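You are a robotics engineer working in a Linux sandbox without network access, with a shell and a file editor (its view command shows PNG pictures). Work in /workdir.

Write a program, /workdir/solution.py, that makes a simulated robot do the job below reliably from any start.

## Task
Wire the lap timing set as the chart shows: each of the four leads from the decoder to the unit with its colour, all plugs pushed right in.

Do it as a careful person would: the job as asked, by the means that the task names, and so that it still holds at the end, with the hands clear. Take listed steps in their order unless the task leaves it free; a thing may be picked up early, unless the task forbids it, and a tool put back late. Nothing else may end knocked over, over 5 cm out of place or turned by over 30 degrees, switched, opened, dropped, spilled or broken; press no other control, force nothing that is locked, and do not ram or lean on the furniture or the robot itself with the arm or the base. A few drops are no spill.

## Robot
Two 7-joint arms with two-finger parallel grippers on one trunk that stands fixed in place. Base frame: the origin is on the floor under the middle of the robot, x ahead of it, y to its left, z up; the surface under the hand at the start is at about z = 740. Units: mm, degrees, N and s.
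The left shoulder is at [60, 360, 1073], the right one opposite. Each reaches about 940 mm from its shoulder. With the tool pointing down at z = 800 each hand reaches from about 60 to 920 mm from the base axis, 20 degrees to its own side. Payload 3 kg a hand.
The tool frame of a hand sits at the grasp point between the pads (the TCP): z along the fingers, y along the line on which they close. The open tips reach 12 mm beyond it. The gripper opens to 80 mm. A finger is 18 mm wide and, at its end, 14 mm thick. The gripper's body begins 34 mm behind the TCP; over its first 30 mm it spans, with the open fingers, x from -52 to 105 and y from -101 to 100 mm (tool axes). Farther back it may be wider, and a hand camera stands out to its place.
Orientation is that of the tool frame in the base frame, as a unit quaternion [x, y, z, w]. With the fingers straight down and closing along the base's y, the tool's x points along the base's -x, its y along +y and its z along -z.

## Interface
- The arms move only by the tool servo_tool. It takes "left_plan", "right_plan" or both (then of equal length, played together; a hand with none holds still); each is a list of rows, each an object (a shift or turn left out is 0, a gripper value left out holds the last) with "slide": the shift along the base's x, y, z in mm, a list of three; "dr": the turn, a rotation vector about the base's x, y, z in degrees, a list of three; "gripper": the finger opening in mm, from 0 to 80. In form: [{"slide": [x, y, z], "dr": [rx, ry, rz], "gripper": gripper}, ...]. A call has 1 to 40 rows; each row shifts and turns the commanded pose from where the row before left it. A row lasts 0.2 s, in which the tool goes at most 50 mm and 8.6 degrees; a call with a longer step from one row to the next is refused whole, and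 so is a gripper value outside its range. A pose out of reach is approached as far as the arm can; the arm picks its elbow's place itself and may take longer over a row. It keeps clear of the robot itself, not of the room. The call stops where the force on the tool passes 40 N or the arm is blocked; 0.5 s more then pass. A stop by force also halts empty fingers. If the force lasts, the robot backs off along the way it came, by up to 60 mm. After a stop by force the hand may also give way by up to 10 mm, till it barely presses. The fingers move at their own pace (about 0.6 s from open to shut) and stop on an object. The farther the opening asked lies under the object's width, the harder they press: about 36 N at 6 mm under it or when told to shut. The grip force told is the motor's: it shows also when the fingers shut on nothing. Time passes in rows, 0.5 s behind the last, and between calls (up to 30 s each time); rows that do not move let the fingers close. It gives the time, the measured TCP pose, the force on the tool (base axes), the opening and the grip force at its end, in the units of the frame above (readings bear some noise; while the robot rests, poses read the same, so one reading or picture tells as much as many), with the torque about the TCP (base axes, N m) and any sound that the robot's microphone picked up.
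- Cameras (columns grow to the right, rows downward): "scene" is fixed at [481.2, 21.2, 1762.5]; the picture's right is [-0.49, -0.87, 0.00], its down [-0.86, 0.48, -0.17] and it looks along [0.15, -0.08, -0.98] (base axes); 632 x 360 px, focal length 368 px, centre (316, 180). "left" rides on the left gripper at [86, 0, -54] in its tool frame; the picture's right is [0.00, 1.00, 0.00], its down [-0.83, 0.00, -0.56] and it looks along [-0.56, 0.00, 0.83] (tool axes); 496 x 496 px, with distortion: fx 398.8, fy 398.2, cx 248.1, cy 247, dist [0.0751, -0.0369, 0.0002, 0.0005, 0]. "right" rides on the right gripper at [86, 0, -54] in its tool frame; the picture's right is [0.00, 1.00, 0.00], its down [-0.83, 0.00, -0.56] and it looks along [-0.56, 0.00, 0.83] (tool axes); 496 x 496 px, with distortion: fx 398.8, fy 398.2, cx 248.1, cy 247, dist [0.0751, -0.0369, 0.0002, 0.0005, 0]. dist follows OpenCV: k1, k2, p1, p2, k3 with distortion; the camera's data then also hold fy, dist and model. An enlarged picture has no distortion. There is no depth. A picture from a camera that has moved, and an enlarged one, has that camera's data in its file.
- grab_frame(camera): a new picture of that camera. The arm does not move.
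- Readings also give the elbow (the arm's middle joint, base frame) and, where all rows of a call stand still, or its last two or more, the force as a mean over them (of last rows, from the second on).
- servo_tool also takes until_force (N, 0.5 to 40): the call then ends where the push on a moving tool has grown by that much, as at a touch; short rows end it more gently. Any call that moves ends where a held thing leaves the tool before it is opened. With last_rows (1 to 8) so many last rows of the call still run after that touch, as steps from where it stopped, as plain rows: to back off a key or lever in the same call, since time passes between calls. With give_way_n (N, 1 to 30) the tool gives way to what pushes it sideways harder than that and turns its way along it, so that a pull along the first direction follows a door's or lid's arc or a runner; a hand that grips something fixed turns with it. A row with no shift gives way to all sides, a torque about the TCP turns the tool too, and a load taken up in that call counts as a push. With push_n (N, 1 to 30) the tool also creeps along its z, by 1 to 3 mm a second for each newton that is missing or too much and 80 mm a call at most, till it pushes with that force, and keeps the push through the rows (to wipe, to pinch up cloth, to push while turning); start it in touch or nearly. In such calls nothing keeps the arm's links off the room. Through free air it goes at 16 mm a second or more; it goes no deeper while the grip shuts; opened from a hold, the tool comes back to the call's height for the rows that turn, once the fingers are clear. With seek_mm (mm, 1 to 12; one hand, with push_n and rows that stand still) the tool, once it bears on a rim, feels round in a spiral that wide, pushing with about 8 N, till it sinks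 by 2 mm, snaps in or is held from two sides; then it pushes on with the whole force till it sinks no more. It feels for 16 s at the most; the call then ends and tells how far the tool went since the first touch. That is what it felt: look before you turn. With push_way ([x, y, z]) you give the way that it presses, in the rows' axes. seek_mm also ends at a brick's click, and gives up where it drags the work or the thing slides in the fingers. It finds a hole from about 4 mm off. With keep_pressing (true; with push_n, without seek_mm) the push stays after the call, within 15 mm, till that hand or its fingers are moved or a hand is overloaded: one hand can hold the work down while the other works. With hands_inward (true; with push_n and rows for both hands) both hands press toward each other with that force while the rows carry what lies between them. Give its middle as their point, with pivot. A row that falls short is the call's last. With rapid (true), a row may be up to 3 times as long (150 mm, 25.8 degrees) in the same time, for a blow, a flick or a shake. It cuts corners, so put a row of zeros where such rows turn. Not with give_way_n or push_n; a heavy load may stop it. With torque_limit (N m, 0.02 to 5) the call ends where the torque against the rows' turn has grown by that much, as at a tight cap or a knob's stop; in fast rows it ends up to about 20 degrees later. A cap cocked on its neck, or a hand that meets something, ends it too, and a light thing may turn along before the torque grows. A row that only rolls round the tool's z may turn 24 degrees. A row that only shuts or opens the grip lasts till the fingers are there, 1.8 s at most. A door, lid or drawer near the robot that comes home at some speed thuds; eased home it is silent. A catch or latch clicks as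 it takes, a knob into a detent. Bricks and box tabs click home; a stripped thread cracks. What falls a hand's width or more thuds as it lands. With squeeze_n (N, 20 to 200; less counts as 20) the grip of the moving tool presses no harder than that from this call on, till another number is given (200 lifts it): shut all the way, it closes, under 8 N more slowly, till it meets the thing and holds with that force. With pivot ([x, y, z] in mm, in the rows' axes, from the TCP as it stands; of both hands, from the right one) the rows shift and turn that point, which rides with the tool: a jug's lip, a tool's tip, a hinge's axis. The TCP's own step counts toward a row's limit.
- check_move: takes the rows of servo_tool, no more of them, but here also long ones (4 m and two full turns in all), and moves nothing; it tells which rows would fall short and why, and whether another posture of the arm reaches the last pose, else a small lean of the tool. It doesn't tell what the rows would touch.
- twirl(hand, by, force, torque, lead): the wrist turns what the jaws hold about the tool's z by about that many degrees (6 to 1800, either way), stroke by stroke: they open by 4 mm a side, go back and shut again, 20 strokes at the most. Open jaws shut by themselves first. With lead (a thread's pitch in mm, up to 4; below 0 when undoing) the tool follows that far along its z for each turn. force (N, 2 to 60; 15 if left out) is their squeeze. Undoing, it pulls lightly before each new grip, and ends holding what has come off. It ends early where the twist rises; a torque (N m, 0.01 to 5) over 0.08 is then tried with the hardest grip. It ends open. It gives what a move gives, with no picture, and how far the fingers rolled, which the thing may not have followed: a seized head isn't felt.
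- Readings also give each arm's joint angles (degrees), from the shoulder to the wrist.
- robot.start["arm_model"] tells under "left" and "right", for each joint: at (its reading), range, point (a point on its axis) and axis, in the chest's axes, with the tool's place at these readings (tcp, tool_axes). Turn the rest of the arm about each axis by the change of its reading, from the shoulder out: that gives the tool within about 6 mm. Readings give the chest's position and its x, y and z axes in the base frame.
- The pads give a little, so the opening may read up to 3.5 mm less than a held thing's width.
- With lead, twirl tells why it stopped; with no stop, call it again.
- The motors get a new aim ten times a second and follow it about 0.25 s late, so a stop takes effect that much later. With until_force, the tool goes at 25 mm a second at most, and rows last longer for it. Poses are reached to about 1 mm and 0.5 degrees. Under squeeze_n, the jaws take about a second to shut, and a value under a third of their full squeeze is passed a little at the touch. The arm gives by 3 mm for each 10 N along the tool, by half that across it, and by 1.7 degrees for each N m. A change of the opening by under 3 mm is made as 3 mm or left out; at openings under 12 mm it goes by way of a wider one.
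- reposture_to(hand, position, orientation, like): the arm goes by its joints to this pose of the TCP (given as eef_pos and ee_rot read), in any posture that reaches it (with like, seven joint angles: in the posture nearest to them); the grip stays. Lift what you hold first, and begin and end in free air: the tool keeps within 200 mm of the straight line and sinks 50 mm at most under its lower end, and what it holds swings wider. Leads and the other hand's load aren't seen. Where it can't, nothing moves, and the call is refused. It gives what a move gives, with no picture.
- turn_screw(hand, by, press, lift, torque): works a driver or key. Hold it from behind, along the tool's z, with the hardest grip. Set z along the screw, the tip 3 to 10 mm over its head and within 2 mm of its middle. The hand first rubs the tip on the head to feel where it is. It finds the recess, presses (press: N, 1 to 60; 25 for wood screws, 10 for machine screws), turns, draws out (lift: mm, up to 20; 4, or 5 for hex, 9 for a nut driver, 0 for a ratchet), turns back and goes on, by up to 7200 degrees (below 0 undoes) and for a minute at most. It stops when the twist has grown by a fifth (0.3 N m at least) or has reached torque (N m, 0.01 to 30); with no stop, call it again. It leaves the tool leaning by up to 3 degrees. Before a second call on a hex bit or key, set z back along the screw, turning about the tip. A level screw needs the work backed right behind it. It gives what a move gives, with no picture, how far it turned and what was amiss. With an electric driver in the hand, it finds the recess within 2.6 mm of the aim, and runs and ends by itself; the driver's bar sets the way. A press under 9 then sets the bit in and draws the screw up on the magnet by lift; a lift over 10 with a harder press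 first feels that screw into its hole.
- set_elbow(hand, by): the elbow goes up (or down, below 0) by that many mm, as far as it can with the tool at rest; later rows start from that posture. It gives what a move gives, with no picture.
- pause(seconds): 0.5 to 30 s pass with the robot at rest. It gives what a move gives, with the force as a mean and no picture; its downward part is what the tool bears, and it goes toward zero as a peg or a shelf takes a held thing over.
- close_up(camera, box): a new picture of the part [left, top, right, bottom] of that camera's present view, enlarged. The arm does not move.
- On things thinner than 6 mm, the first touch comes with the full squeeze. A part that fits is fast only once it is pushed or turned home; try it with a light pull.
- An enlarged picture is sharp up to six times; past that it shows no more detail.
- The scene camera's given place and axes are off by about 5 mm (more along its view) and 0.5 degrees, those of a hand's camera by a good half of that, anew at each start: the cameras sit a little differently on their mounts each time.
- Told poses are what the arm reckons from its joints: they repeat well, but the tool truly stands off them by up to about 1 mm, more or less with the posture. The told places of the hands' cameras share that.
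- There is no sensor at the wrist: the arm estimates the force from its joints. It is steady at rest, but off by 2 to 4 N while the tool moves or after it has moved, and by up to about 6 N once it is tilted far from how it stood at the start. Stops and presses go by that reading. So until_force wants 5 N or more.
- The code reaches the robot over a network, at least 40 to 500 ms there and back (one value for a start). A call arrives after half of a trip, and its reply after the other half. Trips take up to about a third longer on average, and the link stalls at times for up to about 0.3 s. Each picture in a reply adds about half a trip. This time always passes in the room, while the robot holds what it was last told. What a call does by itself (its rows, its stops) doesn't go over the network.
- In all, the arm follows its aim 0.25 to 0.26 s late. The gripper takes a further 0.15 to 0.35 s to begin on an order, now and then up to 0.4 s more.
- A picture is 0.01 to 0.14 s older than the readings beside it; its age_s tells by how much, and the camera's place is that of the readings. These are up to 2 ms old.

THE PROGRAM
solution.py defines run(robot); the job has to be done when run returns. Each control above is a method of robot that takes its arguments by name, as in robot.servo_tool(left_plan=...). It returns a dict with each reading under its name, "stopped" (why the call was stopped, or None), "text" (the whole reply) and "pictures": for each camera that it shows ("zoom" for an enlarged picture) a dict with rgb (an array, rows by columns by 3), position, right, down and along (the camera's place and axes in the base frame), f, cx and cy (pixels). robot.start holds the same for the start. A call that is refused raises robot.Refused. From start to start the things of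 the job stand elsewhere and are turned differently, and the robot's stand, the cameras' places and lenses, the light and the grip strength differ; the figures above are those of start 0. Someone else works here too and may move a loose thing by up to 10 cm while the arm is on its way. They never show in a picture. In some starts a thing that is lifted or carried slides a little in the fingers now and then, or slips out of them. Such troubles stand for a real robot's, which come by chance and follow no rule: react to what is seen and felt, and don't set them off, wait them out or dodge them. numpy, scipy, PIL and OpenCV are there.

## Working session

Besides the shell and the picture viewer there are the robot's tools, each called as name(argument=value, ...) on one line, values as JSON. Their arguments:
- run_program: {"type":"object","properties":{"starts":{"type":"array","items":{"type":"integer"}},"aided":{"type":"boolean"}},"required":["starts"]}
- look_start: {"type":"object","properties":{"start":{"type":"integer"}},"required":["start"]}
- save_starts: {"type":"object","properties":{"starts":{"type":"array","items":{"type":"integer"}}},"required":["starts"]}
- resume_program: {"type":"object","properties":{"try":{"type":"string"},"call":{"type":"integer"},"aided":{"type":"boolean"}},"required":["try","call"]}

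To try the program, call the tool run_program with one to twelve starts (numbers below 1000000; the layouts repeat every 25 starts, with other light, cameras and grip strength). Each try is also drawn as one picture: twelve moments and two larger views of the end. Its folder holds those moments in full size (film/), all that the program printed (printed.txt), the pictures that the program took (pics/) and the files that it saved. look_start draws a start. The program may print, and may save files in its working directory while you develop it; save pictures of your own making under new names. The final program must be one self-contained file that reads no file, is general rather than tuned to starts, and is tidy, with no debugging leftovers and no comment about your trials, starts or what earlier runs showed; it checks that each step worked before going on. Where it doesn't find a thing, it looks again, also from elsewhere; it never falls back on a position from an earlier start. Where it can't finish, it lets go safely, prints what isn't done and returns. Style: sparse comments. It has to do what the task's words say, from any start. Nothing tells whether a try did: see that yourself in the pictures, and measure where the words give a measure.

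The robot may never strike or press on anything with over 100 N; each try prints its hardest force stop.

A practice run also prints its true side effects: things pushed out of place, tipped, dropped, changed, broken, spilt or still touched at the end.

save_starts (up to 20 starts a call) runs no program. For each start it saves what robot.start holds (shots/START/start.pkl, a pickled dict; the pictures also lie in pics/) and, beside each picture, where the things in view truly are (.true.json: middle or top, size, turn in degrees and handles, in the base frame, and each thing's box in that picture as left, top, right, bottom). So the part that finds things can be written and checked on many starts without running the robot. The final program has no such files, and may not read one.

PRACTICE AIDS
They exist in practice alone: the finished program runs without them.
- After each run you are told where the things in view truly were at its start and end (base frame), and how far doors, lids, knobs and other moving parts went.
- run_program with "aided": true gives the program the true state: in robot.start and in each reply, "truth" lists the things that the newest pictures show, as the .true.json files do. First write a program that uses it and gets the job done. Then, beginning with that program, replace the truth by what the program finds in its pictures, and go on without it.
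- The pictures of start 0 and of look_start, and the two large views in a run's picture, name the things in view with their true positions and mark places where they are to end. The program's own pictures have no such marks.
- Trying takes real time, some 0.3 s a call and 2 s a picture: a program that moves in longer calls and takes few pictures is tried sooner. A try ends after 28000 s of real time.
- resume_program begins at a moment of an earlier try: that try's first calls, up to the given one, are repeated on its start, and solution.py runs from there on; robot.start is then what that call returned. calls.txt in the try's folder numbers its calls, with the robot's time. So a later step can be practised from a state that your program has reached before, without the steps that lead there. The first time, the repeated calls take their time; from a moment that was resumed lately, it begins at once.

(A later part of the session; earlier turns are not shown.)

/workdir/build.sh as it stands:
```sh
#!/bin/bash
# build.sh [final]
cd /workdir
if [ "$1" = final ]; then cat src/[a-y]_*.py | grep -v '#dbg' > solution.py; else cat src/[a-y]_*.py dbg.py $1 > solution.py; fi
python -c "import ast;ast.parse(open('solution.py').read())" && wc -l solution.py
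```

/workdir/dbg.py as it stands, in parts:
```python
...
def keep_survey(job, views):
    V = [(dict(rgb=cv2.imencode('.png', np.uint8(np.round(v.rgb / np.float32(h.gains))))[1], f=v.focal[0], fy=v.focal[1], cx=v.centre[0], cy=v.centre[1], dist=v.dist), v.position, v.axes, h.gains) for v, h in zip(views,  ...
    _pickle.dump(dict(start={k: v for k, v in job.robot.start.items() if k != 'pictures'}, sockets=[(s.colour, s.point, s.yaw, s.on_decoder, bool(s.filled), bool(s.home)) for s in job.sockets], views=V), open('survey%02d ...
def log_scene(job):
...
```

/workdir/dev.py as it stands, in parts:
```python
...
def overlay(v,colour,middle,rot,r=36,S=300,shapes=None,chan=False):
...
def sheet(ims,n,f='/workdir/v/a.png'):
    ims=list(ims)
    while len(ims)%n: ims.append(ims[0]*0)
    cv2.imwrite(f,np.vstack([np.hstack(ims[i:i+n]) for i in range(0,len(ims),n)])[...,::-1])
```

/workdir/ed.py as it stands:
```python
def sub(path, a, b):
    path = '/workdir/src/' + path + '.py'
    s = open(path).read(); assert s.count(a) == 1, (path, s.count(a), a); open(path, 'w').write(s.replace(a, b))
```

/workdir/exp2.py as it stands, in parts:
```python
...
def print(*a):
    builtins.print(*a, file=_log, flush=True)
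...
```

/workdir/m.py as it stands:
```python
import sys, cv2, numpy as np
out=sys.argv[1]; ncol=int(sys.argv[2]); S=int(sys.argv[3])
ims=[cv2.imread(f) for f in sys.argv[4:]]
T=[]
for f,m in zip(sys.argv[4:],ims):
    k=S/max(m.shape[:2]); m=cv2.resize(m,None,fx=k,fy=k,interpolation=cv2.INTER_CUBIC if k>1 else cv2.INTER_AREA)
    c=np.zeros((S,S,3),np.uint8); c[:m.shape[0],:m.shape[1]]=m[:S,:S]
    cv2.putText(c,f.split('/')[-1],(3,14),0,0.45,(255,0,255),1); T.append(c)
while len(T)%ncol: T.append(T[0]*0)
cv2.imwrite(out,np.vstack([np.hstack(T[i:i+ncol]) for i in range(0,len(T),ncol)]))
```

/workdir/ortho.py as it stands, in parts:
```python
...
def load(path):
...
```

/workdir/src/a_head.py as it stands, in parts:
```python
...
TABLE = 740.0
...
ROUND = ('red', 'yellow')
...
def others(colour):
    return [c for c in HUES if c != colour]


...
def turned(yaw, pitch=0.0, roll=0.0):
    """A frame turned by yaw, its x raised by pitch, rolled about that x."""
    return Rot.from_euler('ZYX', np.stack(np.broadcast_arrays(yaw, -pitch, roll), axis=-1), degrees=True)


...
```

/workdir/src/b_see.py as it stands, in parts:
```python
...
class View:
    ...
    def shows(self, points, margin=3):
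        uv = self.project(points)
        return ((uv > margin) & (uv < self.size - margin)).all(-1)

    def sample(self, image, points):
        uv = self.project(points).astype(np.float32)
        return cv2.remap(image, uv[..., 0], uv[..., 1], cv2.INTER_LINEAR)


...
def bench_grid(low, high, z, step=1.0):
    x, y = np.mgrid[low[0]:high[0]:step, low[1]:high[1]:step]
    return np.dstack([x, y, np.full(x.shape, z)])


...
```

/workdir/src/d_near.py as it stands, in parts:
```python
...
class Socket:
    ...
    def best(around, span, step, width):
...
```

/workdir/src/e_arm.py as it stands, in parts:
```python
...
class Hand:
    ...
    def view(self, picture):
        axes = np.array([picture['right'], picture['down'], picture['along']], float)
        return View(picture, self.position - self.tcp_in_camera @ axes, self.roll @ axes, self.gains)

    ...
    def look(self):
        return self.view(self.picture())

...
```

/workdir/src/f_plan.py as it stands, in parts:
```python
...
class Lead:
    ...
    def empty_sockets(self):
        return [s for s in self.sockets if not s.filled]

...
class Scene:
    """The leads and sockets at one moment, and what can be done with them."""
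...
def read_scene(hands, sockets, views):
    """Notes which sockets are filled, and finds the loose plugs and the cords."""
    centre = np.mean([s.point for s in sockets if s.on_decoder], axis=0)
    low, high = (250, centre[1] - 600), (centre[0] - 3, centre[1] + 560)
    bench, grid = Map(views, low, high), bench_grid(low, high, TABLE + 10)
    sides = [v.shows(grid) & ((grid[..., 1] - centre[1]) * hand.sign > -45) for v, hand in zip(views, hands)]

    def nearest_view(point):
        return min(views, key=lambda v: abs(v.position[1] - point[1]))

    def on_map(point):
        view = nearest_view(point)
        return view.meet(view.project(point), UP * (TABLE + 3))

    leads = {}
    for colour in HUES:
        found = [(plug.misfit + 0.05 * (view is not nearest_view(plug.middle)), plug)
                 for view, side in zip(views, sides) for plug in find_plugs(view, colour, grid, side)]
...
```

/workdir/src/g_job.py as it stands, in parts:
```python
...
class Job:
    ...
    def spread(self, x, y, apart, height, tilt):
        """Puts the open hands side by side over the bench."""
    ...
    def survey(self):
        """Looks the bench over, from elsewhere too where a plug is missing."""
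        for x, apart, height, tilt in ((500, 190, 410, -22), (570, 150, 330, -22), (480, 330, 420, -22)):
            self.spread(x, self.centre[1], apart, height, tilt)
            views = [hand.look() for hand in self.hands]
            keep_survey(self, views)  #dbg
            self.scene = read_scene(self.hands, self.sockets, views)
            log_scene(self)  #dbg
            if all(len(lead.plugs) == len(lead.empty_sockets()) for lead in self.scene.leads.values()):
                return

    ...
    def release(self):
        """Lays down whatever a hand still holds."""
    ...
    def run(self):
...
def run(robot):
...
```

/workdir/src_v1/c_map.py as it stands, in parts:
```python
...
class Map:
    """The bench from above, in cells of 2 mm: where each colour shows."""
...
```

```bash
cd /workdir && grep -E "^(== |scene|depth|!!|seen|repos)|heard|stopped" runs/018_start10/log.txt | sed 's/ j \[[^]]*\] ely [-0-9]*//' | cut -c1-230; ls runs/018_start10/pics/*zoom.png; python m.py v/a.png 3 450 $(ls runs/018_start10/pics/*zoom.png) $(ls runs/018_start10/pics/*right.png | tail -1); python -c "
import json,glob
f=sorted(glob.glob('shots/10/pics/*scene*.true.json'))[0]; d=json.load(open(f)); print(str(d)[:1800])"
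```

```text
scene 0 r -- (701,-54,3,0.04) (704,-125,2,0.05) L372 u | y -- (601,254,-2,0.06) (599,184,-2,0.07) L372 u | g -- (700,-160,7,0.04) (710,-230,6,0.05) L372 u | b -- (620,89,19,0.04) (645,25,22,0.05) L368 u
== tow green right [ 516.7 -217.7 753. ] [ 442.2 -216.4 753. ] 0 85.0
scene 1 r -- (701,-55,3,0.04) (704,-125,1,0.05) L372 u | y -- (602,254,-2,0.07) (600,184,-2,0.07) L376 u | g -- (619,-175,-6,0.04) (632,-247,2,0.04) L372 u | b -- (621,89,19,0.04) (645,25,21,0.05) L372 u
== seat Plug('green', ([ 632.4, -247.7, 746.5]), yaw=2.37, roll=0.0, misfit=0.03) green socket of the unit [ 764.5 -225. 780. ] right
seen Plug('green', ([ 632.1, -246.5, 746.5]), yaw=3.08, roll=0.0, misfit=0.02)
  t67.2 r [ 745.1 -224.5 789.4] F [-11.8 -1.4 1.8] g 15.2 31.3 ['heard: snap']
depth 9.10 home True
scene 2 r -- (700,-55,3,0.05) (703,-125,1,0.04) L372 u | y -- (601,254,-1,0.07) (599,184,-2,0.07) L372 u | g -H (634,-153,44,0.04) L372 u | b -- (620,89,19,0.04) (644,25,21,0.04) L372 u
== tow blue left [456.4 -11.4 753. ] [420.2 83.6 753. ] -15 85.0
scene 3 r -- (701,-54,3,0.05) (704,-124,2,0.05) L372 u | y -- (601,254,-1,0.07) (599,184,-2,0.07) L372 u | g -H (634,-153,44,0.04) L372 u | b -- (610,62,-16,0.04!) (582,-1,-5,0.04!) L372 u
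== seat Plug('blue', ([582.9, -1.5, 746.5]), yaw=-5.22, roll=180.0, misfit=0.04) blue socket of the unit [ 764.4 -120.1 780. ] right
seen Plug('blue', ([582.6, -1.7, 746.5]), yaw=-6.79, roll=180.0, misfit=0.03)
  t134.5 r [ 740.6 -119.9 789.2] F [-12.9 -1.4 3.3] g 15.1 30.8 ['heard: snap']
depth 13.05 home True
scene 4 r -- (701,-54,3,0.04) L0 u | y -- (601,254,-2,0.08) (599,184,-2,0.06) L372 u | g -H (635,-152,44,0.04) L372 u | b -H (620,65,59,0.04!) L384 u
scene 5 r -- (701,-54,2,0.04) L0 u | y -- (601,255,-1,0.06) (599,185,-1,0.07) L372 u | g -H (634,-152,44,0.04) L368 u | b -H (620,66,59,0.04!) L380 u
scene 6 r -- (704,-124,3,0.05) L0 u | y -- (602,254,-3,0.08) (599,184,-4,0.06) L376 u | g -H (634,-152,45,0.04) L384 u | b -H (620,63,-116,0.16) L432 u
runs/018_start10/pics/035_zoom.png
runs/018_start10/pics/073_zoom.png
{'time_s': 0.0, 'things': [{'name': 'red lead', 'centre': [590.0, -92.0, 743.0], 'corners': [[519.0, -73.0, 742.0], [517.0, -114.0, 742.0], [684.0, -124.0, 746.0], [682.0, -54.0, 746.0]], 'top_z': 746.0, 'box': [278, 240, 383, 292]}, {'name': 'red plug', 'centre': [702.0, -53.0, 746.0], 'size': [16.0, 13.0, 46.0], 'yaw': -88.0, 'tilt': 90, 'foot_top_z': [740.0, 753.0], 'box': [363, 231, 386, 244]}, {'name': 'red plug', 'centre': [705.0, -123.0, 746.0], 'size': [16.0, 13.0, 46.0], 'yaw': -88.0, 'tilt': 90, 'foot_top_z': [740.0, 753.0], 'box': [382, 255, 406, 269]}, {'name': 'yellow lead', 'centre': [488.0, 226.0, 743.0], 'corners': [[418.0, 201.0, 742.0], [580.0, 188.0, 746.0], [582.0, 258.0, 746.0], [426.0, 256.0, 742.0]], 'top_z': 746.0, 'box': [190, 164, 272, 197]}, {'name': 'yellow plug', 'centre': [605.0, 257.0, 746.0], 'size': [16.0, 13.0, 50.0], 'yaw': -92.0, 'tilt': 90, 'foot_top_z': [740.0, 753.0], 'box': [265, 159, 286, 168]}, {'name': 'yellow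 plug', 'centre': [602.0, 187.0, 746.0], 'size': [16.0, 13.0, 50.0], 'yaw': -92.0, 'tilt': 90, 'foot_top_z': [740.0, 753.0], 'box': [272, 175, 295, 185]}, {'name': 'blue lead', 'centre': [528.0, 19.0, 743.0], 'corners': [[459.0, 18.0, 742.0], [473.0, -32.0, 742.0], [627.0, 20.0, 746.0], [602.0, 85.0, 746.0]], 'top_z': 746.0, 'box': [233, 206, 322, 264]}, {'name': 'blue plug', 'centre': [623.0, 93.0, 746.0], 'size': [16.0, 13.0, 49.0], 'yaw': -69.0, 'tilt': 90, 'foot_top_z': [740.0, 753.0], 'box': [297, 195, 318, 208]}, {'name': 'blue plug', 'centre': [648.0, 28.0, 746.0], 'size': [16.0, 13.0, 49.0], 'yaw': -69.0, 'tilt': 90, 'foot_top_z': [740.0, 753.0], 'box': [321, 210, 342, 225]}, {'name': 'green lead', 'centre': [593.0, -209.0, 743.0], 'corners': [[522.0, -191.0, 742.0], [534.0, -245.0, 742.0], [690.0, -231.0, 746.0], 
```

View /workdir/v/a.png

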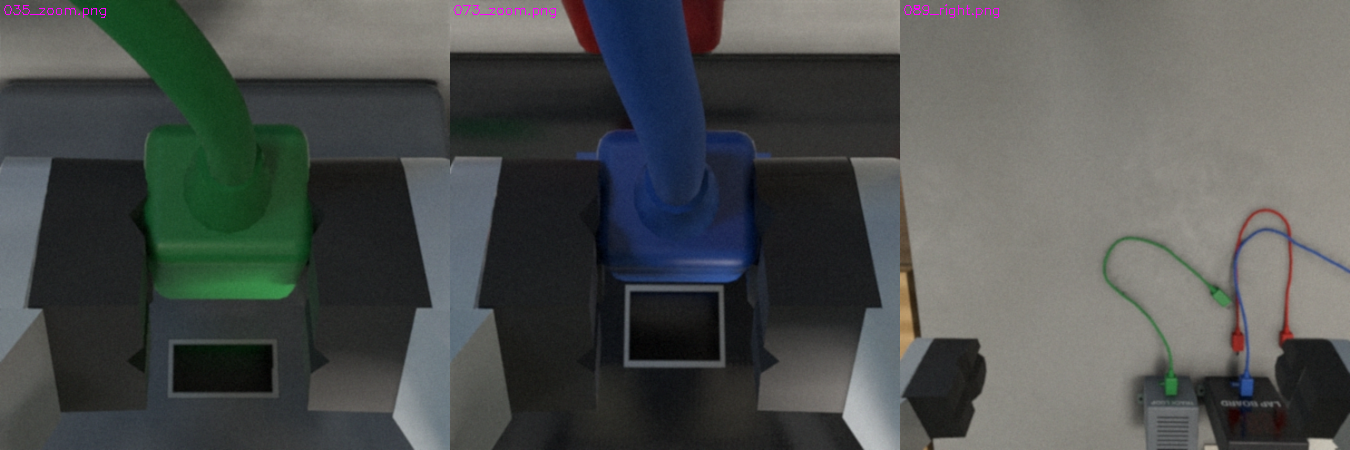

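```bash
cd /workdir && python - <<'E'
from ed import sub
sub('b_see', '''    mask = ((view.sample(view.colour[colour], grid) > 0.2) & allowed).astype(np.uint8)
    mask = cv2.morphologyEx(mask, cv2.MORPH_CLOSE, cv2.getStructuringElement(cv2.MORPH_ELLIPSE, (6, 6)))
    depth = cv2.distanceTransform(mask, cv2.DIST_L2, 5)
''', '''    def closed(mask, size):
        return cv2.morphologyEx(mask, cv2.MORPH_CLOSE, cv2.getStructuringElement(cv2.MORPH_ELLIPSE, (size, size)))

    shown = {c: np.uint8((view.sample(strength, grid) > 0.2) & allowed) for c, strength in view.colour.items()}
    crossing = np.max([shown[c] for c in others(colour)], axis=0)
    mask = closed(shown[colour] | crossing & closed(shown[colour], 17), 6)
    depth = cv2.distanceTransform(mask, cv2.DIST_L2, 5)
''')
sub('g_job', '''        for x, apart, height, tilt in (''', '''        scenes = []
        for x, apart, height, tilt in (''')
sub('g_job', '''            self.scene = read_scene(self.hands, self.sockets, views)
            log_scene(self)  #dbg
            if all(len(lead.plugs) == len(lead.empty_sockets()) for lead in self.scene.leads.values()):
                return
''', '''            scenes.append(read_scene(self.hands, self.sockets, views))
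            self.scene = min(scenes, key=Scene.unseen)
            log_scene(self)  #dbg
            if not self.scene.unseen():
                return
''')
sub('f_plan', '''    # Grasps
''', '''    def unseen(self):
        """How many plugs are neither in a socket nor found on the bench."""
        return sum(len(lead.empty_sockets()) - len(lead.plugs) for lead in self.leads.values())

    # Grasps
''')
sub('g_job', "if (plug.colour in ROUND or seen.roll == 0 and hand.gap > 14) and", "if (plug.colour in ROUND or hand.gap > 14) and")
sub('g_job', '''        job.run()
        job.release()
''', '''        job.run()
        job.release()
        job.spread(500, job.centre[1], 190, 410, -22)
''')
E
cat > t1.py <<'E'
from ortho import *
for k in (4,5,6):
    h,S,V=load(f'runs/018_start10/survey0{k}.pkl'); sc=read_scene(h,S,V)
    print([(c[0],[(p.middle[:2].round(),round(p.yaw),round(p.misfit,2)) for p in l.plugs]) for c,l in sc.leads.items() if c in ('red','blue')])
E
python t1.py; ./build.sh
```

```text
[('r', [(array([702., -54.]), 3, np.float64(0.04))]), ('b', [(array([621.,  65.]), 59, np.float64(0.04))])]
[('r', [(array([702., -54.]), 3, np.float64(0.04)), (array([ 704., -124.]), -176, np.float64(0.09))]), ('b', [(array([621.,  66.]), 60, np.float64(0.04))])]
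[('r', [(array([ 704., -125.]), 4, np.float64(0.05))]), ('b', [(array([621.,  64.]), -116, np.float64(0.16))])]
1323 solution.py
```

```bash
cd /workdir && cat > t1.py <<'E'
from ortho import *
T=[]
for k in (4,5,6):
    h,S,V=load(f'runs/018_start10/survey0{k}.pkl')
    for v in V:
        T.append(overlay(v,'red',np.array([704,-124,746.5]),turned(2),r=45,S=250))
sheet(T,6)
E
python t1.py
```

```text
(no output)
```

View /workdir/v/a.png

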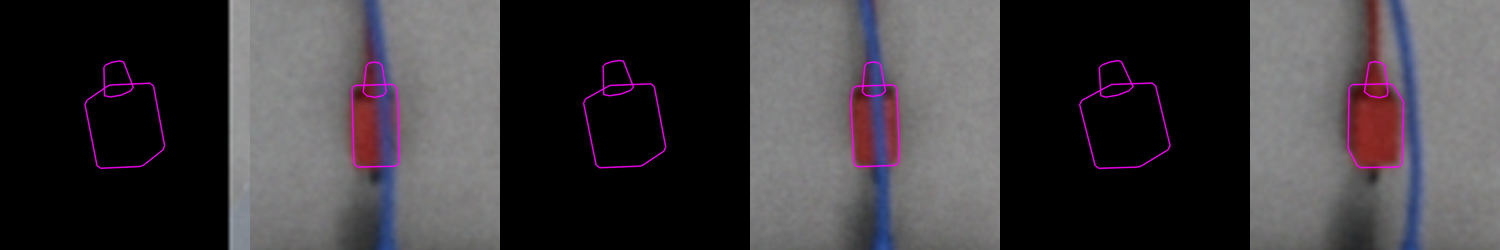

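```bash
cd /workdir && python - <<'E'
from ed import sub
sub('g_job', "        scenes = []\n", "        views = []\n")
sub('g_job', '''            views = [hand.look() for hand in self.hands]
            keep_survey(self, views)  #dbg
            scenes.append(read_scene(self.hands, self.sockets, views))
            self.scene = min(scenes, key=Scene.unseen)
''', '''            views += [hand.look() for hand in self.hands]
            keep_survey(self, views)  #dbg
            self.scene = read_scene(self.hands, self.sockets, views)
''')
sub('f_plan', '''    bench, grid = Map(views, low, high), bench_grid(low, high, TABLE + 10)
    sides = [v.shows(grid) & ((grid[..., 1] - centre[1]) * hand.sign > -45) for v, hand in zip(views, hands)]

    def nearest_view(point):
        return min(views, key=lambda v: abs(v.position[1] - point[1]))
''', '''    bench, grid = Map(views[:2], low, high), bench_grid(low, high, TABLE + 10)
    sides = [v.shows(grid) & ((grid[..., 1] - centre[1]) * np.sign(v.position[1] - centre[1]) > -45) for v in views]

    def nearest_view(point):
        return min(views[:2], key=lambda v: abs(v.position[1] - point[1]))
''')
sub('f_plan', "finds the loose plugs and the cords.", "finds the loose plugs and the cords; the first two views are the best.")
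E
sed -i 's/for v, h in zip(views, job.hands)\]/for v, h in zip(views, job.hands * 3)]/' dbg.py; ./build.sh
```

```text
1322 solution.py
```

run_program(starts=[100,101,102,103,104,105,106,107,108,111,112,113])

```text
start 100: the program ran to its end; ended at 308 s after 169 calls; force stops 1, the hardest at 40 N; side effects: none; picture: runs/019_start100/film.png
truly, at the start (base frame, mm): red lead middle [557.0, -21.0, 743.0]; red plug middle [674.0, -39.0, 746.0], turned -116.0 degrees; red plug middle [644.0, -102.0, 746.0], turned -116.0 degrees; yellow lead middle [475.0, 211.0, 744.0]; yellow plug middle [589.0, 251.0, 746.0], turned -88.0 degrees; yellow plug middle [592.0, 181.0, 747.0], turned -88.0 degrees; blue lead middle [581.0, 167.0, 743.0]; blue plug middle [700.0, 152.0, 746.0], turned -114.0 degrees; blue plug middle [672.0, 89.0, 746.0], turned -114.0 degrees; green lead middle [595.0, -323.0, 743.0]; green plug middle [696.0, -262.0, 746.0], turned -76.0 degrees; green plug middle [713.0, -329.0, 746.0], turned -76.0 degrees
truly, at the end (base frame, mm): red lead middle [655.0, 133.0, 760.0]; red plug middle [752.0, 250.0, 780.0], turned -90.0 degrees; red plug middle [752.0, 15.0, 780.0], turned -90.0 degrees; yellow lead middle [640.0, 101.0, 760.0]; yellow plug middle [754.0, 150.0, 780.0], turned -90.0 degrees; yellow plug middle [753.0, 55.0, 780.0], turned -90.0 degrees; blue lead middle [640.0, -119.0, 760.0]; blue plug middle [752.0, -65.0, 780.0], turned -89.0 degrees; blue plug middle [753.0, -170.0, 780.0], turned -90.0 degrees; green lead middle [658.0, -150.0, 760.0]; green plug middle [752.0, -25.0, 780.0], turned -90.0 degrees; green plug middle [752.0, -275.0, 780.0], turned -90.0 degrees
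All four leads are wired and pushed home.

start 101: the program ran to its end; ended at 299 s after 165 calls; force stops 0; side effects: none; picture: runs/019_start101/film.png
truly, at the start (base frame, mm): red lead middle [539.0, -30.0, 743.0]; red plug middle [655.0, -56.0, 746.0], turned -114.0 degrees; red plug middle [620.0, -116.0, 746.0], turned -121.0 degrees; yellow lead middle [488.0, 116.0, 743.0]; yellow plug middle [608.0, 100.0, 746.0], turned -114.0 degrees; yellow plug middle [579.0, 37.0, 747.0], turned -117.0 degrees; blue lead middle [600.0, 49.0, 743.0]; blue plug middle [717.0, 78.0, 746.0], turned -92.0 degrees; blue plug middle [714.0, 8.0, 746.0], turned -93.0 degrees; green lead middle [542.0, -368.0, 743.0]; green plug middle [624.0, -284.0, 746.0], turned -61.0 degrees; green plug middle [658.0, -345.0, 746.0], turned -61.0 degrees; wiring chart middle [950.0, -55.0, 926.0], turned -90.0 degrees
truly, at the end (base frame, mm): red lead middle [654.0, 82.0, 764.0]; red plug middle [752.0, 200.0, 780.0], turned -90.0 degrees; red plug middle [752.0, -35.0, 780.0], turned -90.0 degrees; yellow lead middle [640.0, 53.0, 759.0]; yellow plug middle [754.0, 100.0, 780.0], turned -90.0 degrees; yellow plug middle [753.0, 5.0, 780.0], turned -90.0 degrees; blue lead middle [641.0, -168.0, 760.0]; blue plug middle [753.0, -115.0, 779.0], turned -90.0 degrees; blue plug middle [753.0, -220.0, 780.0], turned -90.0 degrees; green lead middle [658.0, -200.0, 759.0]; green plug middle [751.0, -75.0, 780.0], turned -89.0 degrees; green plug middle [751.0, -325.0, 779.0], turned -90.0 degrees
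All four leads are wired and pushed home.

start 102: the program ran to its end; ended at 459 s after 210 calls; force stops 0; side effects: none; picture: runs/019_start102/film.png
truly, at the start (base frame, mm): red lead middle [530.0, -178.0, 743.0]; red plug middle [614.0, -94.0, 746.0], turned -62.0 degrees; red plug middle [647.0, -156.0, 746.0], turned -62.0 degrees; yellow lead middle [574.0, 126.0, 743.0]; yellow plug middle [684.0, 175.0, 746.0], turned -83.0 degrees; yellow plug middle [693.0, 106.0, 746.0], turned -83.0 degrees; blue lead middle [561.0, -55.0, 743.0]; blue plug middle [654.0, 22.0, 746.0], turned -68.0 degrees; blue plug middle [681.0, -43.0, 746.0], turned -68.0 degrees; green lead middle [602.0, -403.0, 743.0]; green plug middle [711.0, -358.0, 746.0], turned -85.0 degrees; green plug middle [718.0, -428.0, 746.0], turned -85.0 degrees
truly, at the end (base frame, mm): red lead middle [653.0, 32.0, 765.0]; red plug middle [750.0, 150.0, 780.0], turned -89.0 degrees; red plug middle [752.0, -85.0, 781.0], turned -90.0 degrees; yellow lead middle [641.0, 0.0, 760.0]; yellow plug middle [754.0, 50.0, 780.0], turned -90.0 degrees; yellow plug middle [754.0, -45.0, 780.0], turned -90.0 degrees; blue lead middle [641.0, -219.0, 759.0]; blue plug middle [753.0, -165.0, 780.0], turned -90.0 degrees; blue plug middle [753.0, -270.0, 779.0], turned -90.0 degrees; green lead middle [658.0, -250.0, 760.0]; green plug middle [752.0, -125.0, 780.0], turned -90.0 degrees; green plug middle [752.0, -375.0, 780.0], turned -90.0 degrees
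Trying again: stopped in row 6 (left hand): the held thing left the tool; the commanded pose is now the measured one.
Trying again: the plug did not enter the red socket of the decoder.
Trying again: the plug did not enter the red socket of the decoder.
All four leads are wired and pushed home.

start 103: the program ran to its end; ended at 354 s after 187 calls; force stops 0; side effects: none; picture: runs/019_start103/film.png
truly, at the start (base frame, mm): red lead middle [573.0, -162.0, 743.0]; red plug middle [671.0, -100.0, 746.0], turned -73.0 degrees; red plug middle [693.0, -160.0, 746.0], turned -78.0 degrees; yellow lead middle [450.0, 176.0, 743.0]; yellow plug middle [567.0, 206.0, 746.0], turned -93.0 degrees; yellow plug middle [564.0, 136.0, 746.0], turned -93.0 degrees; blue lead middle [521.0, 39.0, 743.0]; blue plug middle [633.0, 83.0, 746.0], turned -85.0 degrees; blue plug middle [639.0, 14.0, 746.0], turned -85.0 degrees; green lead middle [568.0, -243.0, 744.0]; green plug middle [687.0, -215.0, 746.0], turned -90.0 degrees; green plug middle [676.0, -282.0, 746.0], turned -97.0 degrees
truly, at the end (base frame, mm): red lead middle [655.0, 133.0, 760.0]; red plug middle [752.0, 250.0, 780.0], turned -90.0 degrees; red plug middle [752.0, 15.0, 780.0], turned -90.0 degrees; yellow lead middle [640.0, 103.0, 761.0]; yellow plug middle [754.0, 150.0, 780.0], turned -90.0 degrees; yellow plug middle [754.0, 55.0, 780.0], turned -90.0 degrees; blue lead middle [641.0, -120.0, 760.0]; blue plug middle [753.0, -65.0, 780.0], turned -90.0 degrees; blue plug middle [754.0, -170.0, 780.0], turned -90.0 degrees; green lead middle [658.0, -149.0, 759.0]; green plug middle [752.0, -25.0, 780.0], turned -90.0 degrees; green plug middle [751.0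, -274.0, 780.0], turned -91.0 degrees
All four leads are wired and pushed home.

start 104: the program ran to its end; ended at 293 s after 155 calls; force stops 0; side effects: none; picture: runs/019_start104/film.png
truly, at the start (base frame, mm): red lead middle [560.0, -13.0, 743.0]; red plug middle [673.0, 23.0, 746.0], turned -89.0 degrees; red plug middle [674.0, -47.0, 746.0], turned -89.0 degrees; yellow lead middle [483.0, 241.0, 743.0]; yellow plug middle [602.0, 267.0, 746.0], turned -93.0 degrees; yellow plug middle [594.0, 198.0, 747.0], turned -94.0 degrees; blue lead middle [601.0, 188.0, 743.0]; blue plug middle [718.0, 157.0, 746.0], turned -122.0 degrees; blue plug middle [681.0, 98.0, 746.0], turned -122.0 degrees; green lead middle [481.0, -120.0, 743.0]; green plug middle [599.0, -119.0, 746.0], turned -106.0 degrees; green plug middle [580.0, -186.0, 746.0], turned -106.0 degrees
truly, at the end (base frame, mm): red lead middle [653.0, 183.0, 765.0]; red plug middle [752.0, 300.0, 780.0], turned -90.0 degrees; red plug middle [751.0, 65.0, 780.0], turned -90.0 degrees; yellow lead middle [640.0, 151.0, 759.0]; yellow plug middle [754.0, 200.0, 780.0], turned -90.0 degrees; yellow plug middle [753.0, 105.0, 780.0], turned -90.0 degrees; blue lead middle [641.0, -69.0, 760.0]; blue plug middle [753.0, -15.0, 780.0], turned -90.0 degrees; blue plug middle [753.0, -120.0, 780.0], turned -90.0 degrees; green lead middle [658.0, -99.0, 760.0]; green plug middle [752.0, 26.0, 780.0], turned -90.0 degrees; green plug middle [751.0, -224.0, 780.0], turned -91.0 degrees
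All four leads are wired and pushed home.

start 105: the program ran to its end; ended at 295 s after 156 calls; force stops 0; side effects: none; picture: runs/019_start105/film.png
truly, at the start (base frame, mm): red lead middle [563.0, -31.0, 743.0]; red plug middle [682.0, -15.0, 746.0], turned -92.0 degrees; red plug middle [669.0, -83.0, 746.0], turned -99.0 degrees; yellow lead middle [528.0, 284.0, 743.0]; yellow plug middle [645.0, 256.0, 746.0], turned -120.0 degrees; yellow plug middle [610.0, 196.0, 746.0], turned -120.0 degrees; blue lead middle [603.0, -23.0, 744.0]; blue plug middle [709.0, 24.0, 746.0], turned -86.0 degrees; blue plug middle [726.0, -48.0, 746.0], turned -90.0 degrees; green lead middle [536.0, -295.0, 743.0]; green plug middle [609.0, -202.0, 746.0], turned -56.0 degrees; green plug middle [649.0, -259.0, 746.0], turned -56.0 degrees
truly, at the end (base frame, mm): red lead middle [653.0, 132.0, 765.0]; red plug middle [751.0, 250.0, 780.0], turned -90.0 degrees; red plug middle [751.0, 15.0, 780.0], turned -90.0 degrees; yellow lead middle [641.0, 104.0, 759.0]; yellow plug middle [754.0, 150.0, 780.0], turned -90.0 degrees; yellow plug middle [754.0, 55.0, 780.0], turned -90.0 degrees; blue lead middle [641.0, -119.0, 759.0]; blue plug middle [754.0, -64.0, 780.0], turned -90.0 degrees; blue plug middle [754.0, -169.0, 780.0], turned -90.0 degrees; green lead middle [656.0, -148.0, 765.0]; green plug middle [752.0, -25.0, 780.0], turned -90.0 degrees; green plug middle [750.0, -273.0, 780.0], turned -94.0 degrees
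Trying again: stopped in row 6 (left hand): the held thing left the tool; the commanded pose is now the measured one.
All four leads are wired and pushed home.

start 106: the program ran to its end; ended at 261 s after 151 calls; force stops 0; side effects: none; picture: runs/019_start106/film.png
truly, at the start (base frame, mm): red lead middle [575.0, -34.0, 744.0]; red plug middle [688.0, -69.0, 747.0], turned -123.0 degrees; red plug middle [651.0, -127.0, 747.0], turned -127.0 degrees; yellow lead middle [509.0, 179.0, 743.0]; yellow plug middle [627.0, 201.0, 746.0], turned -96.0 degrees; yellow plug middle [620.0, 132.0, 746.0], turned -96.0 degrees; blue lead middle [592.0, -25.0, 744.0]; blue plug middle [670.0, 66.0, 746.0], turned -55.0 degrees; blue plug middle [706.0, 10.0, 746.0], turned -56.0 degrees; green lead middle [543.0, -365.0, 743.0]; green plug middle [629.0, -284.0, 746.0], turned -64.0 degrees; green plug middle [660.0, -346.0, 746.0], turned -64.0 degrees; wiring chart middle [955.0, 63.0, 926.0], turned -91.0 degrees
truly, at the end (base frame, mm): red lead middle [653.0, 82.0, 763.0]; red plug middle [751.0, 200.0, 779.0], turned -89.0 degrees; red plug middle [751.0, -35.0, 780.0], turned -90.0 degrees; yellow lead middle [640.0, 55.0, 759.0]; yellow plug middle [753.0, 100.0, 780.0], turned -90.0 degrees; yellow plug middle [753.0, 5.0, 780.0], turned -90.0 degrees; blue lead middle [641.0, -169.0, 761.0]; blue plug middle [754.0, -115.0, 780.0], turned -90.0 degrees; blue plug middle [754.0, -220.0, 780.0], turned -90.0 degrees; green lead middle [658.0, -199.0, 760.0]; green plug middle [752.0, -75.0, 780.0], turned -90.0 degrees; green plug middle [751.0, -324.0, 780.0], turned -91.0 degrees
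Trying again: the blue cord was missed.
All four leads are wired and pushed home.

start 107: the program ran to its end; ended at 306 s after 158 calls; force stops 0; side effects: none; picture: runs/019_start107/film.png
truly, at the start (base frame, mm): red lead middle [594.0, 32.0, 743.0]; red plug middle [712.0, 45.0, 746.0], turned -101.0 degrees; red plug middle [699.0, -24.0, 746.0], turned -101.0 degrees; yellow lead middle [493.0, 258.0, 743.0]; yellow plug middle [608.0, 296.0, 746.0], turned -89.0 degrees; yellow plug middle [609.0, 226.0, 746.0], turned -89.0 degrees; blue lead middle [571.0, 184.0, 743.0]; blue plug middle [693.0, 205.0, 746.0], turned -103.0 degrees; blue plug middle [677.0, 136.0, 746.0], turned -103.0 degrees; green lead middle [553.0, -104.0, 743.0]; green plug middle [666.0, -142.0, 746.0], turned -126.0 degrees; green plug middle [625.0, -199.0, 746.0], turned -126.0 degrees; wiring chart middle [947.0, 37.0, 926.0], turned -89.0 degrees
truly, at the end (base frame, mm): red lead middle [653.0, 182.0, 763.0]; red plug middle [752.0, 300.0, 780.0], turned -90.0 degrees; red plug middle [751.0, 65.0, 779.0], turned -90.0 degrees; yellow lead middle [641.0, 157.0, 759.0]; yellow plug middle [754.0, 200.0, 780.0], turned -90.0 degrees; yellow plug middle [754.0, 105.0, 780.0], turned -90.0 degrees; blue lead middle [642.0, -79.0, 760.0]; blue plug middle [754.0, -15.0, 780.0], turned -90.0 degrees; blue plug middle [754.0, -120.0, 780.0], turned -90.0 degrees; green lead middle [658.0, -100.0, 759.0]; green plug middle [752.0, 25.0, 780.0], turned -90.0 degrees; green plug middle [752.0, -225.0, 780.0], turned -90.0 degrees
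All four leads are wired and pushed home.

start 108: the program ran to its end; ended at 352 s after 183 calls; force stops 0; side effects: none; picture: runs/019_start108/film.png
truly, at the start (base frame, mm): red lead middle [535.0, -92.0, 743.0]; red plug middle [646.0, -50.0, 746.0], turned -86.0 degrees; red plug middle [650.0, -120.0, 746.0], turned -86.0 degrees; yellow lead middle [504.0, 258.0, 743.0]; yellow plug middle [620.0, 224.0, 746.0], turned -123.0 degrees; yellow plug middle [582.0, 166.0, 747.0], turned -123.0 degrees; blue lead middle [599.0, 157.0, 743.0]; blue plug middle [715.0, 126.0, 746.0], turned -122.0 degrees; blue plug middle [678.0, 66.0, 746.0], turned -122.0 degrees; green lead middle [552.0, -250.0, 743.0]; green plug middle [662.0, -205.0, 746.0], turned -85.0 degrees; green plug middle [668.0, -275.0, 746.0], turned -85.0 degrees
truly, at the end (base frame, mm): red lead middle [654.0, 132.0, 765.0]; red plug middle [752.0, 250.0, 780.0], turned -90.0 degrees; red plug middle [752.0, 15.0, 780.0], turned -90.0 degrees; yellow lead middle [641.0, 100.0, 759.0]; yellow plug middle [754.0, 150.0, 780.0], turned -90.0 degrees; yellow plug middle [754.0, 55.0, 780.0], turned -90.0 degrees; blue lead middle [641.0, -119.0, 760.0]; blue plug middle [754.0, -65.0, 780.0], turned -90.0 degrees; blue plug middle [754.0, -170.0, 780.0], turned -90.0 degrees; green lead middle [658.0, -150.0, 759.0]; green plug middle [752.0, -25.0, 780.0], turned -90.0 degrees; green plug middle [752.0, -275.0, 780.0], turned -90.0 degrees
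All four leads are wired and pushed home.

start 111: the program ran to its end; ended at 1257 s after 714 calls; force stops 0; side effects: none; picture: runs/019_start111/film.png
truly, at the start (base frame, mm): red lead middle [578.0, -24.0, 743.0]; red plug middle [689.0, 9.0, 746.0], turned -90.0 degrees; red plug middle [693.0, -60.0, 746.0], turned -92.0 degrees; yellow lead middle [450.0, 247.0, 743.0]; yellow plug middle [568.0, 274.0, 746.0], turned -94.0 degrees; yellow plug middle [563.0, 204.0, 746.0], turned -94.0 degrees; blue lead middle [531.0, 59.0, 745.0]; blue plug middle [647.0, 127.0, 746.0], turned -69.0 degrees; blue plug middle [632.0, 62.0, 746.0], turned -63.0 degrees; green lead middle [496.0, -20.0, 744.0]; green plug middle [612.0, -41.0, 746.0], turned -115.0 degrees; green plug middle [580.0, -104.0, 746.0], turned -119.0 degrees
truly, at the end (base frame, mm): red lead middle [655.0, 180.0, 760.0]; red plug middle [752.0, 300.0, 780.0], turned -89.0 degrees; red plug middle [752.0, 65.0, 780.0], turned -89.0 degrees; yellow lead middle [641.0, 153.0, 760.0]; yellow plug middle [754.0, 200.0, 780.0], turned -90.0 degrees; yellow plug middle [754.0, 105.0, 780.0], turned -89.0 degrees; blue lead middle [620.0, -118.0, 751.0]; blue plug middle [696.0, -52.0, 748.0], turned -85.0 degrees; blue plug middle [754.0, -120.0, 780.0], turned -90.0 degrees; green lead middle [658.0, -100.0, 761.0]; green plug middle [751.0, 25.0, 780.0], turned -90.0 degrees; green plug middle [752.0, -225.0, 780.0], turned -90.0 degrees
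Trying again: the blue cord was missed.
Trying again: the blue cord was missed.
Trying again: something is in the way of the blue cord.
Trying again: the plug did not enter the blue socket of the decoder.
Trying again: the plug did not enter the blue socket of the decoder.
Not done: red socket of the unit, red socket of the decoder, yellow socket of the unit, yellow socket of the decoder, blue socket of the decoder, blue socket of the unit

start 112: the program ran to its end; ended at 245 s after 149 calls; force stops 0; side effects: none; picture: runs/019_start112/film.png
truly, at the start (base frame, mm): red lead middle [569.0, -95.0, 743.0]; red plug middle [679.0, -55.0, 746.0], turned -85.0 degrees; red plug middle [685.0, -125.0, 746.0], turned -85.0 degrees; yellow lead middle [549.0, 156.0, 745.0]; yellow plug middle [646.0, 230.0, 746.0], turned -70.0 degrees; yellow plug middle [670.0, 162.0, 747.0], turned -69.0 degrees; blue lead middle [555.0, 126.0, 743.0]; blue plug middle [679.0, 112.0, 746.0], turned -112.0 degrees; blue plug middle [640.0, 48.0, 746.0], turned -109.0 degrees; green lead middle [457.0, -152.0, 743.0]; green plug middle [576.0, -149.0, 746.0], turned -106.0 degrees; green plug middle [557.0, -217.0, 746.0], turned -106.0 degrees
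truly, at the end (base frame, mm): red lead middle [653.0, 135.0, 764.0]; red plug middle [750.0, 250.0, 780.0], turned -90.0 degrees; red plug middle [752.0, 15.0, 780.0], turned -90.0 degrees; yellow lead middle [641.0, 101.0, 759.0]; yellow plug middle [754.0, 150.0, 780.0], turned -90.0 degrees; yellow plug middle [754.0, 55.0, 780.0], turned -90.0 degrees; blue lead middle [641.0, -119.0, 760.0]; blue plug middle [754.0, -65.0, 780.0], turned -90.0 degrees; blue plug middle [754.0, -170.0, 780.0], turned -90.0 degrees; green lead middle [658.0, -150.0, 760.0]; green plug middle [752.0, -25.0, 780.0], turned -90.0 degrees; green plug middle [752.0, -274.0, 780.0], turned -90.0 degrees
All four leads are wired and pushed home.

start 113: the program ran to its end; ended at 303 s after 164 calls; force stops 0; side effects: none; picture: runs/019_start113/film.png
truly, at the start (base frame, mm): red lead middle [540.0, -67.0, 743.0]; red plug middle [623.0, 8.0, 746.0], turned -73.0 degrees; red plug middle [665.0, -54.0, 746.0], turned -67.0 degrees; yellow lead middle [467.0, 287.0, 743.0]; yellow plug middle [588.0, 279.0, 746.0], turned -110.0 degrees; yellow plug middle [564.0, 214.0, 746.0], turned -110.0 degrees; blue lead middle [586.0, 75.0, 743.0]; blue plug middle [666.0, 165.0, 746.0], turned -59.0 degrees; blue plug middle [702.0, 105.0, 746.0], turned -59.0 degrees; green lead middle [520.0, -112.0, 744.0]; green plug middle [639.0, -116.0, 747.0], turned -108.0 degrees; green plug middle [615.0, -179.0, 746.0], turned -109.0 degrees
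truly, at the end (base frame, mm): red lead middle [655.0, 183.0, 760.0]; red plug middle [752.0, 300.0, 780.0], turned -90.0 degrees; red plug middle [752.0, 65.0, 780.0], turned -90.0 degrees; yellow lead middle [641.0, 150.0, 760.0]; yellow plug middle [754.0, 200.0, 780.0], turned -89.0 degrees; yellow plug middle [754.0, 105.0, 780.0], turned -90.0 degrees; blue lead middle [641.0, -69.0, 760.0]; blue plug middle [754.0, -15.0, 780.0], turned -90.0 degrees; blue plug middle [754.0, -119.0, 780.0], turned -90.0 degrees; green lead middle [658.0, -100.0, 760.0]; green plug middle [751.0, 25.0, 780.0], turned -89.0 degrees; green plug middle [752.0, -225.0, 780.0], turned -90.0 degrees
All four leads are wired and pushed home.
```

```bash
cd /workdir && python rep.py 019 111:0-19 | cut -c1-420; show(){ grep -A24 "^== seat Plug('$2.*$3" runs/019_start$1/log.txt | sed -n '/^touch/,/^scene/p' | sed 's/ j \[[^]]*\] ely [-0-9]*//' | cut -c1-130 | head -8; echo; }; show 102 red 'of the unit'; show 112 red 'of the unit'; show 105 green 'of the unit'; show 108 red 'of the unit'; grep -B3 -A3 'stopped.*force\|40 N' runs/019_start100/log.txt | sed 's/ j \[[^]]*\] ely [-0-9]*//' | cut -c1-250 | head
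```

```text
100: tr rg G G ty^ rb B B R R Y Y => All four lea
101: tr G G ty^ rb B B Y Y R R => All four lea
102: tb Y Y R[stopped in row 6 (left hand): the held thing ] R R{nosnap}[the plug did not enter the red socket of the ] R{nosnap}[the plug did not enter the red socket of the ] R rg G G rb B B => All four lea
103: tg tb rr rr R R Y Y G G rb B B => All four lea
104: tr G G ty^ rb B B Y Y R R => All four lea
105: tr B B Y[stopped in row 6 (left hand): the held thing ] Y Y R R G G => All four lea
106: tr G G tb^[the blue cord was missed] B B Y Y R R => All four lea
107: tb Y Y rr R R G G B B => All four lea
108: tr G G ty^ rb B B Y Y rr R R => All four lea
111: tb rr R tg^ R Y Y G G B B{nosnap} rb[the blue cord was missed] rb[the blue cord was missed] rb[something is in the way of the blue cord] rb B{nosnap}[the plug did not enter the blue socket of the] B{nosnap} rb{pop} pr{pop} pr pr{pop} pr{pop} pr pr py py py py py py py py pg pg{pop} pr{pop} pg{pop} pr{pop} pg{pop} pb pb pb pb rg G B{nosnap}[the plug did not enter the blue socket of the] => Not done: re
112: tr G G B B Y Y R R => All four lea
113: tg tb R R Y Y G G B B => All four lea
touch at [735.9 150.9 789.5]
  t141.3 l [744.3 150.7 789.7] F [-9.4 1.3 2.1] g 15.2 25.9 ['heard: snap']
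depth 8.35 home True
  t143.2 l [744.4 150.6 789.6] F [-0.9 -0.3 0.2] g 25.2 0.1 
  t147.3 l [ 501.9 84.4 1151.2] F [1.6 0.7 1.5] g 79.9 0.1 
scene 5 r H- (645,-138,-63,0.04) L384 u | g -- (712,-360,4,0.04) (718,-430,4,0.04) L376 u | b -- (508,14,-5,0.04) (556,14,25,0.04)

touch at [735.4 251. 790.1]
  t207.2 l [742.7 250.8 789.4] F [-10.8 -1. 2.7] g 15.0 34.1 ['heard: snap']
depth 7.32 home True
  t208.6 l [742.9 250.9 789.4] F [-1.9 -1.5 1.2] g 25.2 0.1 
  t212.3 l [ 503.1 185.2 1150.7] F [-0.1 0.1 2.1] g 79.5 0.0 
reposture left [-8.3, -1.4, 26.5, 105.8, 7.2, 96.7, 17.6] [ 503.1 185.2 1150.8]
scene 8 r H- (546,39,-83,0.04) L388 u

touch at [ 738.6 -274.8 789.6]
  t253.2 r [ 744.6 -274.9 789.9] F [-6.8 -0.6 3.3] g 15.1 30.2 ['heard: snap']
depth 6.01 home True
  t255.0 r [ 744.6 -274.9 789.9] F [ 2.3 -0.2 0.8] g 25.2 0.0 
  t258.3 l [ 500. 184.1 1150.2] F [ 1.3 -0.1 -2.3] g 80.1 0.0 
reposture right [27.9, -2.4, -10.2, 107.2, 5.9, 95.8, 17.3] [ 502.3 -195.6 1150.2]
scene 9 g -H (610,-199,43,0.03) L380 u

touch at [734.2 249.9 789.3]
  t306.4 l [740.5 249.6 789.5] F [-16.3 0.1 3.7] g 15.1 26.6 
  t307.5 l [744.4 249.7 789.5] F [-15.1 0. 3.4] g 15.1 27.4 ['heard: snap']
depth 10.16 home True
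  t308.4 l [744.4 249.7 789.5] F [-9.2 0.1 0.2] g 15.1 27.1 
  t310.1 l [744.4 249.7 789.5] F [-2.3 -1. -1.1] g 25.2 0.1 
  t313.4 l [ 501.7 185.9 1149.6] F [-0.8 -2.1 -0.4] g 79.9 0.1 
reposture left [17.2, -1.9, 1.4, 106.7, 6.6, 95.8, 17.8] [ 501.9 185.6 1149.6]

seen Plug('green', ([ 697.6, -262.5, 746.5]), yaw=13.40, roll=0.0, misfit=0.02)
grasp Grasp(right, ([ 690.8, -264.2, 756. ]), yaw=13.40, tilt=24.0, gap=27.0, cost=0.49)
  t59.4 r [ 690.7 -264. 772.3] F [-1.9 0.6 0.3] g 27.5 0.1 
  t61.2 r [ 690.3 -263.9 755.3] F [-2.4 0.1 0.8] g 27.5 0.1 ['stopped in row 5 (right hand): the force on the tool passed its limit at 40 N (the readings are from after the stop); the commanded pose is now the me']
  t62.4 r [ 690.3 -263.9 755.3] F [-2.2 0.3 0.2] g 15.3 29.9 
  t66.2 r [721.5 -25.1 777.3] F [-0.6 0.5 -0.1] g 15.3 29.9 
held [ 0.7 0. 0.3 -0.4] 0.08 socket [0. 0.1 0.5] 0.99
```

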